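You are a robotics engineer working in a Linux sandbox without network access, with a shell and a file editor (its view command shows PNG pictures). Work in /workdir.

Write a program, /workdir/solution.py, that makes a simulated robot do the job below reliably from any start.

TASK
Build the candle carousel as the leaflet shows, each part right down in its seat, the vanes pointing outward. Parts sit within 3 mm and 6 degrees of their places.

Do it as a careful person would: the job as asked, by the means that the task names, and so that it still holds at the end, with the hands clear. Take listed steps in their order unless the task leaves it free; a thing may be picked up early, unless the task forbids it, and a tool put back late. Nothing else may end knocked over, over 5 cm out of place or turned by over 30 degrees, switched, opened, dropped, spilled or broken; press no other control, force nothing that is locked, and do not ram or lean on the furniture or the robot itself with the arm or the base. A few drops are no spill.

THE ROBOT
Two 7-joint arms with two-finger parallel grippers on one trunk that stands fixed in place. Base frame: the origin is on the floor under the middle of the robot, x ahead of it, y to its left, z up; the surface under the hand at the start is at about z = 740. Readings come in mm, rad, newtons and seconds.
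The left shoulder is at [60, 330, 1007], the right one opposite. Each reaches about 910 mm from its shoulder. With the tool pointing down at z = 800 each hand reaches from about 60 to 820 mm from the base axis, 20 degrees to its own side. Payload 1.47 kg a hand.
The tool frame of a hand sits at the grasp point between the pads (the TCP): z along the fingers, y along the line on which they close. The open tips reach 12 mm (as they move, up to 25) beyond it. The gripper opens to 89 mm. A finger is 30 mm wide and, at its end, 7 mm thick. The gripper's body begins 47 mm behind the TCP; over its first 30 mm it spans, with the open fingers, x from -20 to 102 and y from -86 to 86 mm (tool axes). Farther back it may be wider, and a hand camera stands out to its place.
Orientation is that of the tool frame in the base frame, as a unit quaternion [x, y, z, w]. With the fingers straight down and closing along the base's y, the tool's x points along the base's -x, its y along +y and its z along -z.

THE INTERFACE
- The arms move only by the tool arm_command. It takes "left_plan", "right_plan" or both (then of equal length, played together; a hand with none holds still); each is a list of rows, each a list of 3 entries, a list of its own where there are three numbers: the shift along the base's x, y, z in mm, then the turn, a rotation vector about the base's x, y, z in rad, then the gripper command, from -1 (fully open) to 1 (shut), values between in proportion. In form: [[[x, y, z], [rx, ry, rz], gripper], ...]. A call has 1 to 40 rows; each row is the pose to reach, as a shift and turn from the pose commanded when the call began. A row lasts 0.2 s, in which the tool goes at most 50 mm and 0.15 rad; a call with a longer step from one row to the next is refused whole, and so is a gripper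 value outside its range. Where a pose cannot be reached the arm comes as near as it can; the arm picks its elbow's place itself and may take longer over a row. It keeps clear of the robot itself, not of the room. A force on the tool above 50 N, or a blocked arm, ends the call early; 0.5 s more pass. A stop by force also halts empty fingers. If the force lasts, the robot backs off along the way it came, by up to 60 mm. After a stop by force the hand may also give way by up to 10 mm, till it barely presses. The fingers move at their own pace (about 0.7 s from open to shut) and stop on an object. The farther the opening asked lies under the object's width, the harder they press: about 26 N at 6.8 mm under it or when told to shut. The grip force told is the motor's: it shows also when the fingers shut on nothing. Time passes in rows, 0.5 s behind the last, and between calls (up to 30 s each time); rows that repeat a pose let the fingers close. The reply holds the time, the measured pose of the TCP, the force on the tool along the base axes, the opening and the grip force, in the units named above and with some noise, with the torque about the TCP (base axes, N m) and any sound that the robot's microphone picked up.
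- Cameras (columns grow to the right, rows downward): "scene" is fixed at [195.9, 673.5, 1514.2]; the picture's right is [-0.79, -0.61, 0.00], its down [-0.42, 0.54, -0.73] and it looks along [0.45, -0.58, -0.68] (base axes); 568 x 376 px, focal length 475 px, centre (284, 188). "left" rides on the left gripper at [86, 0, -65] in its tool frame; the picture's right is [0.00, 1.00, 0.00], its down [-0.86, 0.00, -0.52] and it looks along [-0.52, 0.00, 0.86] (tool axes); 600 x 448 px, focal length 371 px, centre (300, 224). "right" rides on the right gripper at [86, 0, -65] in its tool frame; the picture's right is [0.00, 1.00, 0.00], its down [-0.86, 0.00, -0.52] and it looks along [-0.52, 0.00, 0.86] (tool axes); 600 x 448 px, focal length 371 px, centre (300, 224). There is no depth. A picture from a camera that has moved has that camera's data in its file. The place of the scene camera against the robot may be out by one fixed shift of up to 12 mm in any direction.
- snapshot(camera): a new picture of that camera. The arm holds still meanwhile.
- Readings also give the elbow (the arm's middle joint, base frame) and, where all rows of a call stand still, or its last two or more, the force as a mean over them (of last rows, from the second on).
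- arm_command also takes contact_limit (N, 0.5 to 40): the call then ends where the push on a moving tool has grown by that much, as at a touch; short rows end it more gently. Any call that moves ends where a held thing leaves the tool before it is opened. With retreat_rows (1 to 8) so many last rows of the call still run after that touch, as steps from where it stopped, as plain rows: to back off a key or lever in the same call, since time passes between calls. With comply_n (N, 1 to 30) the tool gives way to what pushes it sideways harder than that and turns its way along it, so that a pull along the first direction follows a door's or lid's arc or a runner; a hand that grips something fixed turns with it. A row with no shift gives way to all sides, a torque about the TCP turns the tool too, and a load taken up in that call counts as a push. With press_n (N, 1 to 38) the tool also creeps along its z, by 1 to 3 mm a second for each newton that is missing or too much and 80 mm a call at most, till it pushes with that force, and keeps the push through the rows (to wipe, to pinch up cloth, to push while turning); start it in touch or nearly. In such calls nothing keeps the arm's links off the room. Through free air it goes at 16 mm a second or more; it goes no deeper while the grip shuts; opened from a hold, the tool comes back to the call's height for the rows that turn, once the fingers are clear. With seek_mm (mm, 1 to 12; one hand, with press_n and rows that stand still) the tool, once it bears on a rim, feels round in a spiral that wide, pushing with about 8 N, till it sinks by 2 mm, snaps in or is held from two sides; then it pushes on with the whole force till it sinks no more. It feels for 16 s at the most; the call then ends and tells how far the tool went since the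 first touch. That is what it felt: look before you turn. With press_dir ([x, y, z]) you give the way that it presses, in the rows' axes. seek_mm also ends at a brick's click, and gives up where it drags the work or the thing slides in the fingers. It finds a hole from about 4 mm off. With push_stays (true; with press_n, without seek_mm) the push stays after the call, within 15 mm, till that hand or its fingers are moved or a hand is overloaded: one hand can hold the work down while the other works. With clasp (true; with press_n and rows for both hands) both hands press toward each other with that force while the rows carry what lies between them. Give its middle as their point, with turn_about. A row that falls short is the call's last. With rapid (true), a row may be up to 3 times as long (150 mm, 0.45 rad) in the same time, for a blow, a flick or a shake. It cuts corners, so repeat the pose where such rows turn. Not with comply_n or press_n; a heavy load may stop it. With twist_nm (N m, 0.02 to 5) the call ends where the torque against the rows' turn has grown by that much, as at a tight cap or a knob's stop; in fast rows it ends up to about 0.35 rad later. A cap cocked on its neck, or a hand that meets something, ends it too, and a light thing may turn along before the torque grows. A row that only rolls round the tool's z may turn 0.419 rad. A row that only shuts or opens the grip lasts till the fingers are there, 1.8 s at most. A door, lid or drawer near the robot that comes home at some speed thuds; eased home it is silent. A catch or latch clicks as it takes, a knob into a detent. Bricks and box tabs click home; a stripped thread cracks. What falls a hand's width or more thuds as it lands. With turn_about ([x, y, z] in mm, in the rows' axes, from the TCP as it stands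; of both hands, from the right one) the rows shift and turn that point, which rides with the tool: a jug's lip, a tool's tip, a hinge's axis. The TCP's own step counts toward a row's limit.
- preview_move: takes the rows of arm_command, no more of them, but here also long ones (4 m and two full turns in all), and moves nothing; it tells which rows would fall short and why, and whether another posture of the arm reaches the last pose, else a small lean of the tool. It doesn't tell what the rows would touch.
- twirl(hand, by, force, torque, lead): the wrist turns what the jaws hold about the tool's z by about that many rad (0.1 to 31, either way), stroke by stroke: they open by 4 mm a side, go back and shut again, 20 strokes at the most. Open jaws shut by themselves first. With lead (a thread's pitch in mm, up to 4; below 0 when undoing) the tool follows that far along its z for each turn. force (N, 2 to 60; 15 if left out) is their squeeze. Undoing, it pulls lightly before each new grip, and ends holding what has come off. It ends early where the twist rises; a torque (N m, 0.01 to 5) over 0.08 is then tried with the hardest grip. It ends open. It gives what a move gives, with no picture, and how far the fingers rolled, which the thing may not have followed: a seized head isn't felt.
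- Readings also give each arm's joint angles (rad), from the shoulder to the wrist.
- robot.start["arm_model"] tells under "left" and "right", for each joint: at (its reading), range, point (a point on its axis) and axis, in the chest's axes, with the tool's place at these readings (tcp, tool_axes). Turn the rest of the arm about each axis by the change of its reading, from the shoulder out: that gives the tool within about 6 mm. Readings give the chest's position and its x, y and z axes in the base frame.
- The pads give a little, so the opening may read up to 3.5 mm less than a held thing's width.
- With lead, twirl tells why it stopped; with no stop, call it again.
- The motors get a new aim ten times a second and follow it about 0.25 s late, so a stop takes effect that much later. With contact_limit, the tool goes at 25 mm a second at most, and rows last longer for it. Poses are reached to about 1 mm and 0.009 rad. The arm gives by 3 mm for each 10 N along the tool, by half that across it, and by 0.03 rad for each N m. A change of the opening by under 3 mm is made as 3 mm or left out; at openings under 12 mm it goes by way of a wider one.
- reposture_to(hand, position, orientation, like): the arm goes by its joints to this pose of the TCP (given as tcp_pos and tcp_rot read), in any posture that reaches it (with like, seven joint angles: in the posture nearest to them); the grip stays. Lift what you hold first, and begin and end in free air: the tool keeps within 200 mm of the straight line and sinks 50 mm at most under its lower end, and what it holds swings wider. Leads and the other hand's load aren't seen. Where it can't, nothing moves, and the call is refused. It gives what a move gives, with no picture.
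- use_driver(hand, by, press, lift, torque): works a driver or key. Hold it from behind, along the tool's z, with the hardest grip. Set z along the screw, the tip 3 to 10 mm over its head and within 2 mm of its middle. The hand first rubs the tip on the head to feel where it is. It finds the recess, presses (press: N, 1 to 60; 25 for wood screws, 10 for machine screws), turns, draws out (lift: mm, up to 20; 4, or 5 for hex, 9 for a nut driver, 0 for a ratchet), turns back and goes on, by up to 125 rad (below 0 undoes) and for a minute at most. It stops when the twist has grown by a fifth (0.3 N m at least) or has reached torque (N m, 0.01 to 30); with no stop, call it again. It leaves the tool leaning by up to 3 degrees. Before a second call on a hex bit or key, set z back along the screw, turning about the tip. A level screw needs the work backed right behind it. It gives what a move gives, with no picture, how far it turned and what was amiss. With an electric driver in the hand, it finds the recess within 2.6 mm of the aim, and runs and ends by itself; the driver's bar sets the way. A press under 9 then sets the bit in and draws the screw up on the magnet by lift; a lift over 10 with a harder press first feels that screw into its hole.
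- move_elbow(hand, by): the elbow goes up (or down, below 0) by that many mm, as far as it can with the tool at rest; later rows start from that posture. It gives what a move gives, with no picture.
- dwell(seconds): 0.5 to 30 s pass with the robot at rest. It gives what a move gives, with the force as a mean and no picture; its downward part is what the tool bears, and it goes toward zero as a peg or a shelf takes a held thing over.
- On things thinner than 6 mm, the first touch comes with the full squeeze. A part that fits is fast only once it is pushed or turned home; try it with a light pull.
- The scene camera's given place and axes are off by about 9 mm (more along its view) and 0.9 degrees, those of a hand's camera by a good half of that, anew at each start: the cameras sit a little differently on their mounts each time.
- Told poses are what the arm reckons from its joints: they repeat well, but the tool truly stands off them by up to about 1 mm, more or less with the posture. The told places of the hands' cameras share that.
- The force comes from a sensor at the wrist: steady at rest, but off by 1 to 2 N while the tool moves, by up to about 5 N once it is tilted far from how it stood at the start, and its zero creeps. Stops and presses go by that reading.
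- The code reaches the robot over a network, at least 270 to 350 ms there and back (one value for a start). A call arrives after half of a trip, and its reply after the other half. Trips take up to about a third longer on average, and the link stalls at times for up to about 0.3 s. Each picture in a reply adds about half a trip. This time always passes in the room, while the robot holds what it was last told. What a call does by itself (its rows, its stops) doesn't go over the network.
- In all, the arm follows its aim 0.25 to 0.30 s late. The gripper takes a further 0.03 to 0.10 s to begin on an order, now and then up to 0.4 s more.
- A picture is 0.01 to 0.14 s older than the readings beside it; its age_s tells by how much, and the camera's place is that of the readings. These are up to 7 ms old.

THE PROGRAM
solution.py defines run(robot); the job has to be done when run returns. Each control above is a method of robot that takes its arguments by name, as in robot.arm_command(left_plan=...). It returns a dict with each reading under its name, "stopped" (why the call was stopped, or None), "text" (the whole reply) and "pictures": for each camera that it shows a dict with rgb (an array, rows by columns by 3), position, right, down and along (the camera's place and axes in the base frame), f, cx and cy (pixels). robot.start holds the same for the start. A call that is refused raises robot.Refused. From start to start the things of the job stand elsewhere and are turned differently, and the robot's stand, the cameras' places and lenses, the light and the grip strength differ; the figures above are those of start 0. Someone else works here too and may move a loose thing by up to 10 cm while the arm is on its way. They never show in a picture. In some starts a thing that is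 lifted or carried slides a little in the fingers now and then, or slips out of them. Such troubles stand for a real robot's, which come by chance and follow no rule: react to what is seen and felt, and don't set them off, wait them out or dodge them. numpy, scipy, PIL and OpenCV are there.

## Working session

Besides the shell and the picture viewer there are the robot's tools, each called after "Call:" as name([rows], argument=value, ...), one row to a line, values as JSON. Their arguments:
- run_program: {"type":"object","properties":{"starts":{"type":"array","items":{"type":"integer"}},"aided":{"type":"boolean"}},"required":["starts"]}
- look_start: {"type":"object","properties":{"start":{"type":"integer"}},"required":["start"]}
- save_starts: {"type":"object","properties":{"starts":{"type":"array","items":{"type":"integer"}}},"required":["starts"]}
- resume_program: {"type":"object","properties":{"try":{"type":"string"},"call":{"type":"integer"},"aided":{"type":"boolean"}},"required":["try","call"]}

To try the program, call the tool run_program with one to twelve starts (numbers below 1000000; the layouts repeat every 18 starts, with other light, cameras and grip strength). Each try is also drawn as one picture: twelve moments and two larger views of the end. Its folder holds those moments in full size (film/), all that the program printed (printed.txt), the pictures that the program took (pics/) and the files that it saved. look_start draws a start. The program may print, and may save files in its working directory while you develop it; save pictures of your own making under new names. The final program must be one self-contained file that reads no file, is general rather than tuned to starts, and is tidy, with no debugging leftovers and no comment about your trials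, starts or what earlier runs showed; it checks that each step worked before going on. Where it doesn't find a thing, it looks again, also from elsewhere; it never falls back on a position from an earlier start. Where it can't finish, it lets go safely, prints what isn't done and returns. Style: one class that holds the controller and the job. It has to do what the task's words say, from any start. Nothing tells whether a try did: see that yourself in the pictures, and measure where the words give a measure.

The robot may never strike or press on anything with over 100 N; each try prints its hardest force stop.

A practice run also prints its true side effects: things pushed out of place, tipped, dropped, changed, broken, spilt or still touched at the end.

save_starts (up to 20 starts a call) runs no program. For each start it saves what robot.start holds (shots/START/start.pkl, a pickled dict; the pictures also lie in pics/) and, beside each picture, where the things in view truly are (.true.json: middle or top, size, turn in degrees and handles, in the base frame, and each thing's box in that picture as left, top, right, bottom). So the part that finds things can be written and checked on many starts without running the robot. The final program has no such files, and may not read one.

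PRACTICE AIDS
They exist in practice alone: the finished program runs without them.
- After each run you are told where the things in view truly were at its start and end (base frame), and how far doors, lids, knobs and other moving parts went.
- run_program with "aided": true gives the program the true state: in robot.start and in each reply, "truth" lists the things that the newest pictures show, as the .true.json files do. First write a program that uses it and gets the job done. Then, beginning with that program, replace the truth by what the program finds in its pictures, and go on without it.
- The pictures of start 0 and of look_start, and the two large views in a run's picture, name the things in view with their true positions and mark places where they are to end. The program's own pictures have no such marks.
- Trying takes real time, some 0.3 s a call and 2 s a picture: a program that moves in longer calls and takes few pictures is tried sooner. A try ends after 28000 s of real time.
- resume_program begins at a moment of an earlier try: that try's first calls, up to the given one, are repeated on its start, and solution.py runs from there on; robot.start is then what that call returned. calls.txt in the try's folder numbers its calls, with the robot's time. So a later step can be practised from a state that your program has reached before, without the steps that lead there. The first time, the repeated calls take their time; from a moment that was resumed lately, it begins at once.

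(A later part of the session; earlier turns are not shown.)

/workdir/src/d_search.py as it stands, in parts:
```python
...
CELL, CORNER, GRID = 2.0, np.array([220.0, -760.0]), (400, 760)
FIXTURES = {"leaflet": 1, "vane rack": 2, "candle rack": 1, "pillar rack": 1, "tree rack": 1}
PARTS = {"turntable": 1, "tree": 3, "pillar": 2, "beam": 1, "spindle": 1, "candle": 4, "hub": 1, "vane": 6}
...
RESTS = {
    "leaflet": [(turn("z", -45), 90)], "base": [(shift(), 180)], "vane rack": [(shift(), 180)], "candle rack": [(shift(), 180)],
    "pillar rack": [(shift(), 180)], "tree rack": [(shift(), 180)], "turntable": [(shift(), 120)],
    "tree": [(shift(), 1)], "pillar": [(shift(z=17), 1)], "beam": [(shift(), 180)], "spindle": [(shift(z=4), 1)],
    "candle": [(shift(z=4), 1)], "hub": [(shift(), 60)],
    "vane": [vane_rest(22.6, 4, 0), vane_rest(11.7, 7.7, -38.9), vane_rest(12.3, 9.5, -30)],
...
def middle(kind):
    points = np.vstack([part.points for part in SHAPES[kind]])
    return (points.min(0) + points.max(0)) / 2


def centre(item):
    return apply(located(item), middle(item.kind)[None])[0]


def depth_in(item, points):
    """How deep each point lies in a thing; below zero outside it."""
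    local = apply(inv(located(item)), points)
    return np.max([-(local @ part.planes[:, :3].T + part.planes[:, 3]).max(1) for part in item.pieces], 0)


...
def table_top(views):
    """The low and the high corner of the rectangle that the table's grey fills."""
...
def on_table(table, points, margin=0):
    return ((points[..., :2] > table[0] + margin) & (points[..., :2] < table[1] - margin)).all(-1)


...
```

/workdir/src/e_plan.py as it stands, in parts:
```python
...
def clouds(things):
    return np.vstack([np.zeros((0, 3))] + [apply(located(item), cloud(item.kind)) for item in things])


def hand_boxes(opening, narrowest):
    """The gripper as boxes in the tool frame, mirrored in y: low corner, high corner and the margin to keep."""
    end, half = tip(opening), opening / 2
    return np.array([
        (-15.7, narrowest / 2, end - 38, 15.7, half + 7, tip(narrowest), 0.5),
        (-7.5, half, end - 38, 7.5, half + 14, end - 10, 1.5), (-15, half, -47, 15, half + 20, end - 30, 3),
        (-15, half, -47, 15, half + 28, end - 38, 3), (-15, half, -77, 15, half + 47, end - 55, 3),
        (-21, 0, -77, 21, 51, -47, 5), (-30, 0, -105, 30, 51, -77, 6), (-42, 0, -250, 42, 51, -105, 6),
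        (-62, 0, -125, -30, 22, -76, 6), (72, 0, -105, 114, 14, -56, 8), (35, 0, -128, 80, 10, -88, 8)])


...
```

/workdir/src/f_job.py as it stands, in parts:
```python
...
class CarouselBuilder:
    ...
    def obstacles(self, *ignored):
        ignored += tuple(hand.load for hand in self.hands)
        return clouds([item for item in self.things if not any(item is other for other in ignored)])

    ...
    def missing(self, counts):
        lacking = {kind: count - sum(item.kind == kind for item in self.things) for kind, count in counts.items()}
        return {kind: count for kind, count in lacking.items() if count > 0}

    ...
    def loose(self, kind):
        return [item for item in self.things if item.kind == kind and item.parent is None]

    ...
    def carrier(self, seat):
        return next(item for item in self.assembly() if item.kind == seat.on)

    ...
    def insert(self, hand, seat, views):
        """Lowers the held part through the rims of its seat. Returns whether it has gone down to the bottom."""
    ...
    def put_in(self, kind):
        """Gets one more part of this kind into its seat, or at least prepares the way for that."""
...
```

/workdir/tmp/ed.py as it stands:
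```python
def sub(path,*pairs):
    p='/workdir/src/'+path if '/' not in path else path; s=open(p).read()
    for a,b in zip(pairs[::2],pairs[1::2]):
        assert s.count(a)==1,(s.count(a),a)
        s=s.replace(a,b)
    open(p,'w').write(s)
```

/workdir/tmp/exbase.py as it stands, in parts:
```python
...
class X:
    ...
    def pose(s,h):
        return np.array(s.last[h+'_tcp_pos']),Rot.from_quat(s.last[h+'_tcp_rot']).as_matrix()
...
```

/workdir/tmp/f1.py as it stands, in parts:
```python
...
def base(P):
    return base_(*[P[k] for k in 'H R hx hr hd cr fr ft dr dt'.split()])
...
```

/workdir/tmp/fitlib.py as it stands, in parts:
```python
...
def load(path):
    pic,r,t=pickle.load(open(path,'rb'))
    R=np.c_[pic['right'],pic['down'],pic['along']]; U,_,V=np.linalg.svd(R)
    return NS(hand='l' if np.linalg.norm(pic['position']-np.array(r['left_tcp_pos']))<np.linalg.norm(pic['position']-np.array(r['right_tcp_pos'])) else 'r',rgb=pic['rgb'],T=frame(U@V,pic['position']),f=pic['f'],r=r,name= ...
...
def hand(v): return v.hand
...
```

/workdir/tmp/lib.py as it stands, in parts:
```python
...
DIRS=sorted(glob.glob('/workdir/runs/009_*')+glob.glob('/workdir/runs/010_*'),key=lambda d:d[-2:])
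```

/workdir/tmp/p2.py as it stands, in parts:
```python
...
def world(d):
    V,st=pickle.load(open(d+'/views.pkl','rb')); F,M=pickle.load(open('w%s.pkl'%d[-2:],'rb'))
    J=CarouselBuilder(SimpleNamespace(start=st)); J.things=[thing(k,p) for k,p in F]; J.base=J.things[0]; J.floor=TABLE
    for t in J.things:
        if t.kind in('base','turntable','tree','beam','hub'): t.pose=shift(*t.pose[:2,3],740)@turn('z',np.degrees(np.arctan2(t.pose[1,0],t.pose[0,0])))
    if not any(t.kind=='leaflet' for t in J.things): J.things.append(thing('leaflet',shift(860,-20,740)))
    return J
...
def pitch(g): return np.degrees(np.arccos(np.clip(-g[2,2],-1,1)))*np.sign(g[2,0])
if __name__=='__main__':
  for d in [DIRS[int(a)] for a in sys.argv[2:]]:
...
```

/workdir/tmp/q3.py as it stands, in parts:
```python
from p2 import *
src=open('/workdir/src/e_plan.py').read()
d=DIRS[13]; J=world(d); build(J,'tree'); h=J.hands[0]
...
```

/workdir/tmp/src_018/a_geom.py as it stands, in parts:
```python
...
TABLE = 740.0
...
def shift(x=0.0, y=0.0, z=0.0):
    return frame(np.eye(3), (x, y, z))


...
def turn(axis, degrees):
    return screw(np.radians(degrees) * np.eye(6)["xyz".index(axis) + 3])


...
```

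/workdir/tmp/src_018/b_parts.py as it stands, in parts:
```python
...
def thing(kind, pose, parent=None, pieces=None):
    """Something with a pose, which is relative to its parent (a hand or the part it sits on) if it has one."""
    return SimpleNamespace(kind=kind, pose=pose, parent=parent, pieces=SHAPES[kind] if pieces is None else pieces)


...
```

```bash
cd /workdir/tmp; python - <<'EOF'
from ed import sub
sub('e_plan.py',"half + 47, end - 55, 3)","half + 46, end - 55, 3)")
EOF
cat > g1.py <<'EOF'
from p2 import *
for d in DIRS:
    J=world(d); o=[t for t in J.things if t.kind=='pillar rack'][0].pose[:2,3]
    out=[]
    for t in J.things:
        if t.kind in('base','turntable','tree','beam','hub') or t.kind=='vane' and t.pose[2,2]<0.9:
            P=J.obstacles(t); P=P[P[:,2]<790]; g=KDTree(P[:,:2]).query(clouds([t])[:,:2])[0].min()
            out.append('%s%d,%d:%d'%(t.kind[:2],*(centre(t)[:2]-o),g))
    print(int(d[-2:])%18,o.round(),table_top(load(d)[0][:12]).ravel(),*out)
print([(t.kind,(t.pose[:2,3]-o).round()) for t in J.things if t.kind in FIXTURES])
EOF
OMP_NUM_THREADS=1 python g1.py
```

```text
0 [673. 185.] [ 344. -740.  936.  620.] ba-6,-268:30 tu-92,7:34 be2,258:32 hu133,75:35 va-242,-267:76 tr-291,-125:123 tr54,109:33 tr70,-12:43
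1 [674. 184.] [ 348. -744.  934.  648.] ba-74,-255:34 be-79,-29:34 tu-225,72:34 hu-278,-198:69 va61,-528:22 tr-272,-30:58 tr154,16:40 tr-22,128:0
2 [623. 285.] [ 300. -652.  932.  696.] ba-144,-268:26 tu-239,-22:33 be31,-202:34 va-263,-601:0 tr-135,17:25 tr-52,221:45 tr-150,-27:25 hu74,44:32
3 [723. 235.] [ 400. -698.  936.  662.] ba-108,-267:24 tu-164,-33:52 be-145,78:32 hu88,12:45 va-280,-416:19 va-161,-433:6 va-151,-573:8 tr-280,81:40 tr42,-108:21 tr145,111:75
4 [623. 335.] [ 294. -602.  932.  758.] ba-57,-271:19 tu-164,-40:37 hu-275,23:57 be-60,13:19 va113,-576:64 va-288,-461:18 tr-83,174:0 tr-162,219:42 tr96,-112:47
5 [722. 234.] [ 396. -704.  938.  684.] ba-167,-228:60 tu-187,27:43 be-70,-4:16 va-277,-597:7 tr-186,263:86 tr-289,-2:51 hu50,-159:50 tr72,73:46
6 [723. 234.] [ 396. -696.  936.  670.] ba-154,-231:62 tu-129,42:32 be61,-162:21 va132,-556:38 hu-241,78:46 tr-216,-50:58 tr-157,176:0 tr-135,-45:32
7 [673. 285.] [ 346. -650.  934.  708.] ba-40,-250:40 hu-278,-90:83 tu142,135:91 be-124,-13:26 va70,-570:35 tr-126,222:46 tr-93,71:52 tr52,-56:26Traceback (most recent call last):
  File "/workdir/tmp/g1.py", line 3, in <module>
    J=world(d); o=[t for t in J.things if t.kind=='pillar rack'][0].pose[:2,3]
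                  ~~~~~~~~~~~~~~~~~~~~~~~~~~~~~~~~~~~~~~~~~~~~~~^^^
IndexError: list index out of range
```

```bash
cd /workdir/tmp; cat > p10.py <<'EOF'
"""random layouts: python p10.py seed.."""
from p2 import *
def scatter(seed):
    rng=np.random.default_rng(seed)
    while True:
        d=DIRS[rng.integers(len(DIRS))]; J=world(d)
        if not J.missing(PARTS|FIXTURES): break
    J.table=table_top(load(d)[0][:12]); o=[t for t in J.things if t.kind=='pillar rack'][0].pose[:2,3]
    racks=sorted([t for t in J.things if t.kind=='vane rack'],key=lambda t:t.pose[0,3])
    racked=[t for t in J.things if t.kind=='vane' and t.pose[2,2]>0.9]
    keep=[t for t in J.things if t.kind in FIXTURES or t.kind in('pillar','spindle','candle')]
    n=rng.choice([1,1,2,3]); slots=[shift(r.pose[0,3],r.pose[1,3]+dy,TABLE)@RESTS['vane'][0][0] for r in racks for dy in(-70,0,70)]
    vanes=[thing('vane',slots[k]) for k in rng.permutation(6)[n:]]
    J.things=keep+vanes
    def put(kind,rest,lo,hi,gapmin):
        P=clouds(J.things); P=P[P[:,2]<790]; K=KDTree(P[:,:2])
        K2=KDTree(clouds([t for t in J.things if t.kind not in('tree rack','vane rack')]+[thing('tree',shift(-999,0,0))])[:,:2])
        for _ in range(3000):
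            t=thing(kind,shift(*o+rng.uniform(lo,hi),TABLE)@turn('z',rng.uniform(0,360))@shift(*-middle(kind)[:2])@rest); c=clouds([t])[:,:2]
            small=kind in('tree','vane')
            if K.query(c)[0].min()>(2.5 if small else gapmin) and K2.query(c)[0].min()>gapmin and on_table(J.table,c,8).all() and not any(depth_in(b,np.c_[c,np.full(len(c),745)]).max()>0 for b in J.things if b.kind=='base'):
                J.things.append(t); return t
    J.base=put('base',shift(),(-170,-275),(0,-225),19)
    if J.base is None or J.base.pose[0,3]>675: return scatter(seed+1000)
    J.things.remove(J.base); J.things.insert(0,J.base)
    for kind in('beam','turntable','hub','tree','tree','tree'): put(kind,shift(),(-290,-200),(155,260),20)
    for _ in range(n): put('vane',RESTS['vane'][rng.integers(1,3)][0],(-290,-600),(130,-260),15)
    return J
if __name__=='__main__':
  for seed in map(int,sys.argv[1:]):
    J=scatter(seed); out=[]; t0=time.time(); o=[t for t in J.things if t.kind=='pillar rack'][0].pose[:2,3]
    def carry(plan,put):
        item=plan.item
        if hasattr(plan,'target'): out.append('R%s:%.0f'%(item.kind[:2],plan.cost)); item.pose=plan.target; return
        if plan.cost>12: out.append(f"{item.kind[:2]}-{plan.hand.name[0]}{pitch(plan.held):.0f}:{plan.cost:.0f}")
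        item.parent=J.carrier(plan.seat); item.pose=plan.seat.pose; plan.seat.part=item
    class Drag(Exception): pass
    def note(*w):
        if w[0]=='DRAG': out.append('DRAG'); J.base.pose=shift(*w[3])@J.base.pose; J.drawn_in=True; raise Drag()
        if w[0]=='SLIDE':
            it=min(J.loose(w[1]),key=lambda t:norm(centre(t)[:2]-w[4][:2])); out.append('SLIDE%s%s'%(w[1],centre(it)[:2].round())); it.pose=shift(*w[3])@it.pose; raise Drag()
    J.carry_out=carry; J.note=note
    for _ in range(32):
        seat=next((s for s in J.seats if not s.part),None)
        if not seat: break
        try: J.put_in(seat.kind)
        except Drag: pass
        except RuntimeError as e:
            item=J.loose(seat.kind)[0]; out.append('FAIL-%s%s'%(seat.kind,centre(item)[:2].round())); item.parent=J.carrier(seat); item.pose=seat.pose; seat.part=item
    print(seed,o.round(),J.base.pose[:2,3].round(),'%.0fs'%(time.time()-t0),*out,flush=True)
EOF
export OMP_NUM_THREADS=1; (python p10.py $(seq 0 2 38) > p1a.txt 2>&1 &  python p10.py $(seq 1 2 39) > p1b.txt 2>&1; wait)
```

```text
Still running in the background as job /tmp/bash_jobs.1000/9d4395140959 (pid 3646).
```

```bash
cd /workdir/tmp; cat p1a.txt p1b.txt | cut -c1-300; ps aux | grep p10 | head -3; ls /tmp/bash_jobs.1000/9d4395140959
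```

```text
0 [673. 235.] [641.   6.] 26s
2 [673. 235.] [605.  -4.] 56s Rva:6
4 [624. 235.] [557. -21.] 66s Rva:5
6 [723. 234.] [532.  37.] 121s DRAG DRAG SLIDEbeam[868. 415.] SLIDEbeam[891. 454.] SLIDEbeam[891. 499.] SLIDEbeam[891. 544.] SLIDEbeam[891. 499.] SLIDEbeam[891. 544.] SLIDEbeam[891. 499.] SLIDEbeam[891. 544.] SLIDEbeam[891. 499.] SLIDEbeam[891. 544.] SLIDEbeam[891. 499.] SLIDEbeam[891. 544.] SLIDEbe
8 [623. 335.] [520.  82.] 43s Rva:6
10 [673. 234.] [526.  -6.] 44s Rva:4
12 [573. 235.] [442.  -7.] 19s
14 [623. 285.] [562.  37.] 48s Rva:5
16 [673. 235.] [507.   4.] 109s FAIL-tree[725. 225.]
18 [723. 285.] [621.  82.] 240s tr-l-12:15 DRAG Rca:5 Rca:2 Rva:10 Rva:9
20 [723. 285.] [565.  15.] 22s
22 [673. 234.] [581.   9.] 37s Rva:4
24 [623. 335.] [460. 104.] 38s Rva:8
26 [673. 235.] [596.  -8.] 49s Rva:6
28 [573. 235.] [412. -24.] 28s
30 [674. 184.] [651. -74.] 74s Rva:9
32 [723. 285.] [632.  36.] 116s DRAG Rca:2
34 [673. 185.] [547. -29.] 35s DRAG SLIDEbeam[789. 297.]
36 [722. 234.] [601. -36.] 104s DRAG Rva:13
38 [723. 234.] [533.  57.] 108s DRAG DRAG DRAG SLIDEbeam[851. 436.] SLIDEbeam[883. 468.] SLIDEbeam[883. 513.] SLIDEbeam[883. 558.] SLIDEbeam[883. 513.] SLIDEbeam[883. 558.] SLIDEbeam[883. 513.] SLIDEbeam[883. 558.] SLIDEbeam[883. 513.] SLIDEbeam[883. 558.] SLIDEbeam[883. 513.] SLIDEbeam[883. 558.] S
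1 [673. 285.] [575.  51.] 122s Rca:2 Rva:4
3 [673. 235.] [577. -16.] 24s
5 [673. 235.] [512. -21.] 25s
7 [624. 235.] [505.   4.] 65s Rva:7
9 [723. 234.] [577.  70.] 229s DRAG DRAG DRAG SLIDEbeam[802. 487.] SLIDEbeam[847. 487.] SLIDEbeam[892. 487.] FAIL-beam[892. 532.] Rca:3 Rca:3 va-r45:17 Rva:8 Rva:8
11 [623. 285.] [611.  13.] 39s Rva:4
13 [723. 285.] [535.  88.] 68s DRAG FAIL-beam[869. 332.] Rva:12
15 [723. 285.] [612.  39.] 264s DRAG FAIL-tree[782. 251.] Rca:4 Rva:14 Rva:6
17 [673. 234.] [540. -22.] 57s Rva:5 Rva:6
19 [723. 234.] [636. -23.] 44s DRAG
21 [623. 335.] [560. 109.] 121s Rca:2 Rva:5
23 [673. 185.] [614. -47.] 50s Rva:10
25 [673. 285.] [503.  19.] 43s Rva:8
27 [673. 185.] [661. -51.] 57s Rva:8
29 [624. 235.] [476. -39.] 44s Rva:5
31 [723. 285.] [545.  37.] 105s DRAG Rva:9
agent     3974  0.0  0.0   4320  2688 ?        S    05:12   0:00 grep p10
pid
stderr
stdout
waiter
```

```bash
cd /workdir; ls; ls src dev tmp | head -100; wc -l src/*.py; cat tmp/p1a.txt | tail -30; cat tmp/p1b.txt | tail -30; ps aux | grep python | head
```

```text
dev
pics
runs
shots
solution.py
src
start0
tmp
dev:
build.sh
wrap.py

src:
a_geom.py
b_parts.py
c_vision.py
d_search.py
e_plan.py
f_job.py

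tmp:
P12.pkl
P17.pkl
P17b.pkl
P17c.pkl
P17d.pkl
Pall.pkl
Pv.pkl
a.png
b.png
c1.py
c2.py
c3.py
c4.py
c5.py
cl.py
col0.pkl
col1.pkl
dg.py
e1.py
e2.py
ed.py
exbase.py
f1.py
f2.py
f3.py
f4.py
f5.py
f6.py
f7.py
f8.py
fitlib.py
g1.py
h1.py
h2.py
h3.py
k1.py
kin0.py
lay.py
lib.py
m0.png
m1.png
m2.png
m3.png
m4.png
m5.png
mont.py
o1.png
o1.txt
o2.png
o2.txt
o3.png
oa.png
ob.png
oc.png
od.png
ov.py
ov2.py
p1.py
p10.py
p1a.txt
p1b.txt
p2.py
p3.py
p4.py
p5.py
p6.py
p7.py
p8.py
p9.py
q1.py
q2.py
q3.py
r2.sh
s1.py
s2.py
s3.py
s4.py
s5.py
s6.py
s7.py
show.py
sl.py
slides.py
src_015
src_017
src_018
sv.py
   58 src/a_geom.py
   95 src/b_parts.py
  199 src/c_vision.py
  157 src/d_search.py
  251 src/e_plan.py
  786 src/f_job.py
 1546 total
0 [673. 235.] [641.   6.] 26s
2 [673. 235.] [605.  -4.] 56s Rva:6
4 [624. 235.] [557. -21.] 66s Rva:5
6 [723. 234.] [532.  37.] 121s DRAG DRAG SLIDEbeam[868. 415.] SLIDEbeam[891. 454.] SLIDEbeam[891. 499.] SLIDEbeam[891. 544.] SLIDEbeam[891. 499.] SLIDEbeam[891. 544.] SLIDEbeam[891. 499.] SLIDEbeam[891. 544.] SLIDEbeam[891. 499.] SLIDEbeam[891. 544.] SLIDEbeam[891. 499.] SLIDEbeam[891. 544.] SLIDEbeam[891. 499.] SLIDEbeam[891. 544.] SLIDEbeam[891. 499.] SLIDEbeam[891. 544.] SLIDEbeam[891. 499.] SLIDEbeam[891. 544.] SLIDEbeam[891. 499.] SLIDEbeam[891. 544.] SLIDEbeam[891. 499.] SLIDEbeam[891. 544.] SLIDEbeam[891. 499.] SLIDEbeam[891. 544.]
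8 [623. 335.] [520.  82.] 43s Rva:6
10 [673. 234.] [526.  -6.] 44s Rva:4
12 [573. 235.] [442.  -7.] 19s
14 [623. 285.] [562.  37.] 48s Rva:5
16 [673. 235.] [507.   4.] 109s FAIL-tree[725. 225.]
18 [723. 285.] [621.  82.] 240s tr-l-12:15 DRAG Rca:5 Rca:2 Rva:10 Rva:9
20 [723. 285.] [565.  15.] 22s
22 [673. 234.] [581.   9.] 37s Rva:4
24 [623. 335.] [460. 104.] 38s Rva:8
26 [673. 235.] [596.  -8.] 49s Rva:6
28 [573. 235.] [412. -24.] 28s
30 [674. 184.] [651. -74.] 74s Rva:9
32 [723. 285.] [632.  36.] 116s DRAG Rca:2
34 [673. 185.] [547. -29.] 35s DRAG SLIDEbeam[789. 297.]
36 [722. 234.] [601. -36.] 104s DRAG Rva:13
38 [723. 234.] [533.  57.] 108s DRAG DRAG DRAG SLIDEbeam[851. 436.] SLIDEbeam[883. 468.] SLIDEbeam[883. 513.] SLIDEbeam[883. 558.] SLIDEbeam[883. 513.] SLIDEbeam[883. 558.] SLIDEbeam[883. 513.] SLIDEbeam[883. 558.] SLIDEbeam[883. 513.] SLIDEbeam[883. 558.] SLIDEbeam[883. 513.] SLIDEbeam[883. 558.] SLIDEbeam[883. 513.] SLIDEbeam[883. 558.] SLIDEbeam[883. 513.] SLIDEbeam[883. 558.] SLIDEbeam[883. 513.] SLIDEbeam[883. 558.] SLIDEbeam[883. 513.] SLIDEbeam[883. 558.] SLIDEbeam[883. 513.] SLIDEbeam[883. 558.] SLIDEbeam[883. 513.]
1 [673. 285.] [575.  51.] 122s Rca:2 Rva:4
3 [673. 235.] [577. -16.] 24s
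5 [673. 235.] [512. -21.] 25s
7 [624. 235.] [505.   4.] 65s Rva:7
9 [723. 234.] [577.  70.] 229s DRAG DRAG DRAG SLIDEbeam[802. 487.] SLIDEbeam[847. 487.] SLIDEbeam[892. 487.] FAIL-beam[892. 532.] Rca:3 Rca:3 va-r45:17 Rva:8 Rva:8
11 [623. 285.] [611.  13.] 39s Rva:4
13 [723. 285.] [535.  88.] 68s DRAG FAIL-beam[869. 332.] Rva:12
15 [723. 285.] [612.  39.] 264s DRAG FAIL-tree[782. 251.] Rca:4 Rva:14 Rva:6
17 [673. 234.] [540. -22.] 57s Rva:5 Rva:6
19 [723. 234.] [636. -23.] 44s DRAG
21 [623. 335.] [560. 109.] 121s Rca:2 Rva:5
23 [673. 185.] [614. -47.] 50s Rva:10
25 [673. 285.] [503.  19.] 43s Rva:8
27 [673. 185.] [661. -51.] 57s Rva:8
29 [624. 235.] [476. -39.] 44s Rva:5
31 [723. 285.] [545.  37.] 105s DRAG Rva:9
agent     4004  0.0  0.0   4320  2656 ?        S    05:13   0:00 grep python
```

```bash
cd /workdir; cat src/a_geom.py src/b_parts.py
```

```text
"""Builds the candle carousel with two arms, guided by the cameras on the hands.

Lengths are in mm and poses are 4 x 4 matrices. A part's frame has z up and its origin under its middle.
"""
from collections import Counter
from contextlib import suppress
from functools import cache, partial
from itertools import product
from types import SimpleNamespace

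import cv2
import numpy as np
from numpy.linalg import inv, norm
from scipy.spatial import ConvexHull, KDTree
from scipy.spatial.transform import Rotation

TABLE = 740.0
SIDE = {"left": 1, "right": -1}


# ---------------------------------------------------------------- geometry

def frame(turn, at):
    """Pose(s) from rotation matrices and positions."""
    pose = np.zeros(np.shape(turn)[:-2] + (4, 4))
    pose[..., :3, :3], pose[..., :3, 3], pose[..., 3, 3] = turn, at, 1
    return pose


def shift(x=0.0, y=0.0, z=0.0):
    return frame(np.eye(3), (x, y, z))


def screw(step):
    """Pose from a shift and a rotation vector."""
    return frame(Rotation.from_rotvec(step[3:]).as_matrix(), step[:3])


def turn(axis, degrees):
    return screw(np.radians(degrees) * np.eye(6)["xyz".index(axis) + 3])


def gap(start, end):
    """Shift and rotation vector that lead from one pose to another, in the outer axes."""
    relative = end[..., :3, :3] @ np.swapaxes(start[..., :3, :3], -1, -2)
    return np.concatenate([end[..., :3, 3] - start[..., :3, 3], Rotation.from_matrix(relative).as_rotvec()], -1)


def between(start, end, share):
    step = gap(start, end) * share
    return frame(screw(step)[:3, :3] @ start[:3, :3], start[:3, 3] + step[:3])


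def apply(pose, points):
    return points @ np.swapaxes(pose[..., :3, :3], -1, -2) + pose[..., None, :3, 3]


DOWN = turn("y", 180)


# ---------------------------------------------------------------- shapes

def lathe(*profile, at=(0, 0), corners=32, phase=0.0):
    """Corner points of a body of revolution, from (radius, height) pairs."""
    angles = np.radians(phase + np.arange(corners) * 360 / corners)
    return np.array([(at[0] + r * np.cos(a), at[1] + r * np.sin(a), z) for r, z in profile for a in angles])


def block(xs, ys, zs):
    return np.array(list(product(xs, ys, zs)), float)


def circle(radius, count, phase=0.0):
    return lathe((radius, 0), corners=count, phase=phase)[:, :2]


def piece(colour, points, traced=True):
    """A convex piece of one colour. Only the outlines of traced pieces are sought in pictures."""
    flat = np.ptp(points[:, 2]) == 0
    hull = ConvexHull(np.vstack([points, points - (0, 0, 0.01)]) if flat else points)
    return SimpleNamespace(colour=colour, points=points, traced=traced, flat=flat,
                           planes=np.unique(hull.equations.round(5), axis=0))


def plate(colour, outline, height):
    """An upright prism that is traced by the rim of its top."""
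    return [piece(colour, np.vstack([outline, outline + (0, 0, height)]), False), piece(colour, outline + (0, 0, height))]


def hole(radius, z, at=(0, 0), **form):
    return piece("dark", lathe((radius, z), at=at, **form))


def rack(length, width, height, screws):
    return [piece("brown", block((-length / 2, length / 2), (-width / 2, width / 2), (0, height)))] + [
        piece("white", lathe((3.2, height + 0.5), at=(x, 0))) for x in (-screws, screws)]


def tip(opening):
    """How far the fingers reach beyond the tool's origin."""
    return np.sqrt(55 ** 2 - (opening / 2 - 9) ** 2) - 30


def fingers(opening):
    end, pieces = tip(opening) - 2.2, []
    for side in (-1, 1):
        for x, ys, zs, traced in ((14.8, (0.13, 2.25), (-38, 1.13), True), (15.67, (2.25, 7), (-38, 0), True),
                                  (7.5, (7, 14), (-38, -8.9), True), (22, (2, 40), (-50, -32), False)):
            pieces.append(piece("black", block((-x, x), side * (opening / 2 + np.array(ys)), end + np.array(zs)), traced))
    return pieces


CUPS, PILLAR_HOLES, TREE_HOLES, VANE_HOLES = circle(85, 4, 45), circle(66, 2), circle(30, 3, 90), circle(18.5, 6)
BLADE = np.array([(x, s * y, z) for x, y in ((34, 9.1), (87.8, 20.8), (97.8, 12)) for s in (-1, 1) for z in (-1, 1)])
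SHAPES = {
    "base": plate("brown", lathe((116.9, 0), corners=8, phase=22.5), 22) + [hole(5.28, 21.7, at) for at in PILLAR_HOLES]
    + [piece("brass", lathe((14.3, 24.6))), piece("brass", lathe((2.5, 24), (2.5, 32)), False)]
    + [piece("brass", lathe(*form, at=at)) for at in CUPS for form in ([(17.2, 24.6)], [(9.7, 24), (9.7, 40)])],
    "turntable": plate("white", lathe((43.7, 0), corners=64), 10) + [hole(3.05, 9.6, at) for at in TREE_HOLES]
    + [piece("white", lathe((9, 10), (9, 32)), False), hole(3.1, 31)],
    "tree": [piece("green", lathe((11.35, 13.5), (11.35, 23.4))), piece("green", lathe((9.1, 23.4), (9.1, 34.8))),
             piece("green", lathe((6.55, 34.8), (6.55, 42.4), (0.8, 55.5))), piece("brown", lathe((1.9, 0), (2.7, 0.8), (2.7, 13.5)))],
    "pillar": [piece("wood", lathe((9, 13), (9, 133))), piece("wood", lathe((5, 133), (5, 143.5), (4, 146))),
               piece("wood", lathe((4, 0), (5, 2.5), (5, 13)))]
    + [piece("red", lathe((9.05, z - 1.6), (9.05, z + 1.6))) for z in (26.8, 34.8, 110.7, 118.7)],
    "beam": plate("red", block((-82, 82), (-12, 12), [0]), 14) + [hole(3.4, 13.3)] + [hole(5.4, 13.3, at) for at in PILLAR_HOLES],
    "spindle": [piece("brass", lathe((1.3, 0), (2.8, 3.5), (2.8, 127))), piece("brass", lathe((7.9, 127), (7.9, 141))),
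                piece("brass", lathe((2.8, 141), (2.8, 161), (1.8, 164)))],
    "candle": [piece("red", lathe((5.65, 0), (6.75, 1.1), (6.75, 60), (2.3, 67)))],
    "hub": plate("red", lathe((27.3, 0), corners=48), 16) + [hole(3.2, 15.5)]
    + [hole(5.33, 15.5, at, corners=4, phase=45 + 60 * k) for k, at in enumerate(VANE_HOLES)],
    "vane": [piece("wood", block((-4.9, 36.6), (-5, 5), (0, 11.2))), piece("wood", apply(shift(z=5.6) @ turn("x", 30), BLADE)),
             piece("wood", block((-3.5, 3.5), (-3.5, 3.5), (-11.7, 0)))],
    "vane rack": rack(200, 22, 22, 92), "candle rack": rack(210, 30, 19, 97),
    "pillar rack": rack(180, 30, 29.5, 82), "tree rack": rack(170, 30, 13.5, 77),
    "leaflet": [piece("paper", apply(turn("y", 29.8), block((0, 3), (-213, 213), (0, 305))))],
}


def thing(kind, pose, parent=None, pieces=None):
    """Something with a pose, which is relative to its parent (a hand or the part it sits on) if it has one."""
    return SimpleNamespace(kind=kind, pose=pose, parent=parent, pieces=SHAPES[kind] if pieces is None else pieces)


def located(item, view=None):
    """Pose in the base frame. A view's hand counts where it was when the picture was taken."""
    if view is not None and item is view.hand:
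        return view.tool
    return item.pose if item.parent is None else located(item.parent, view) @ item.pose


def lineage(item):
    return [] if item is None else [item] + lineage(item.parent)
```

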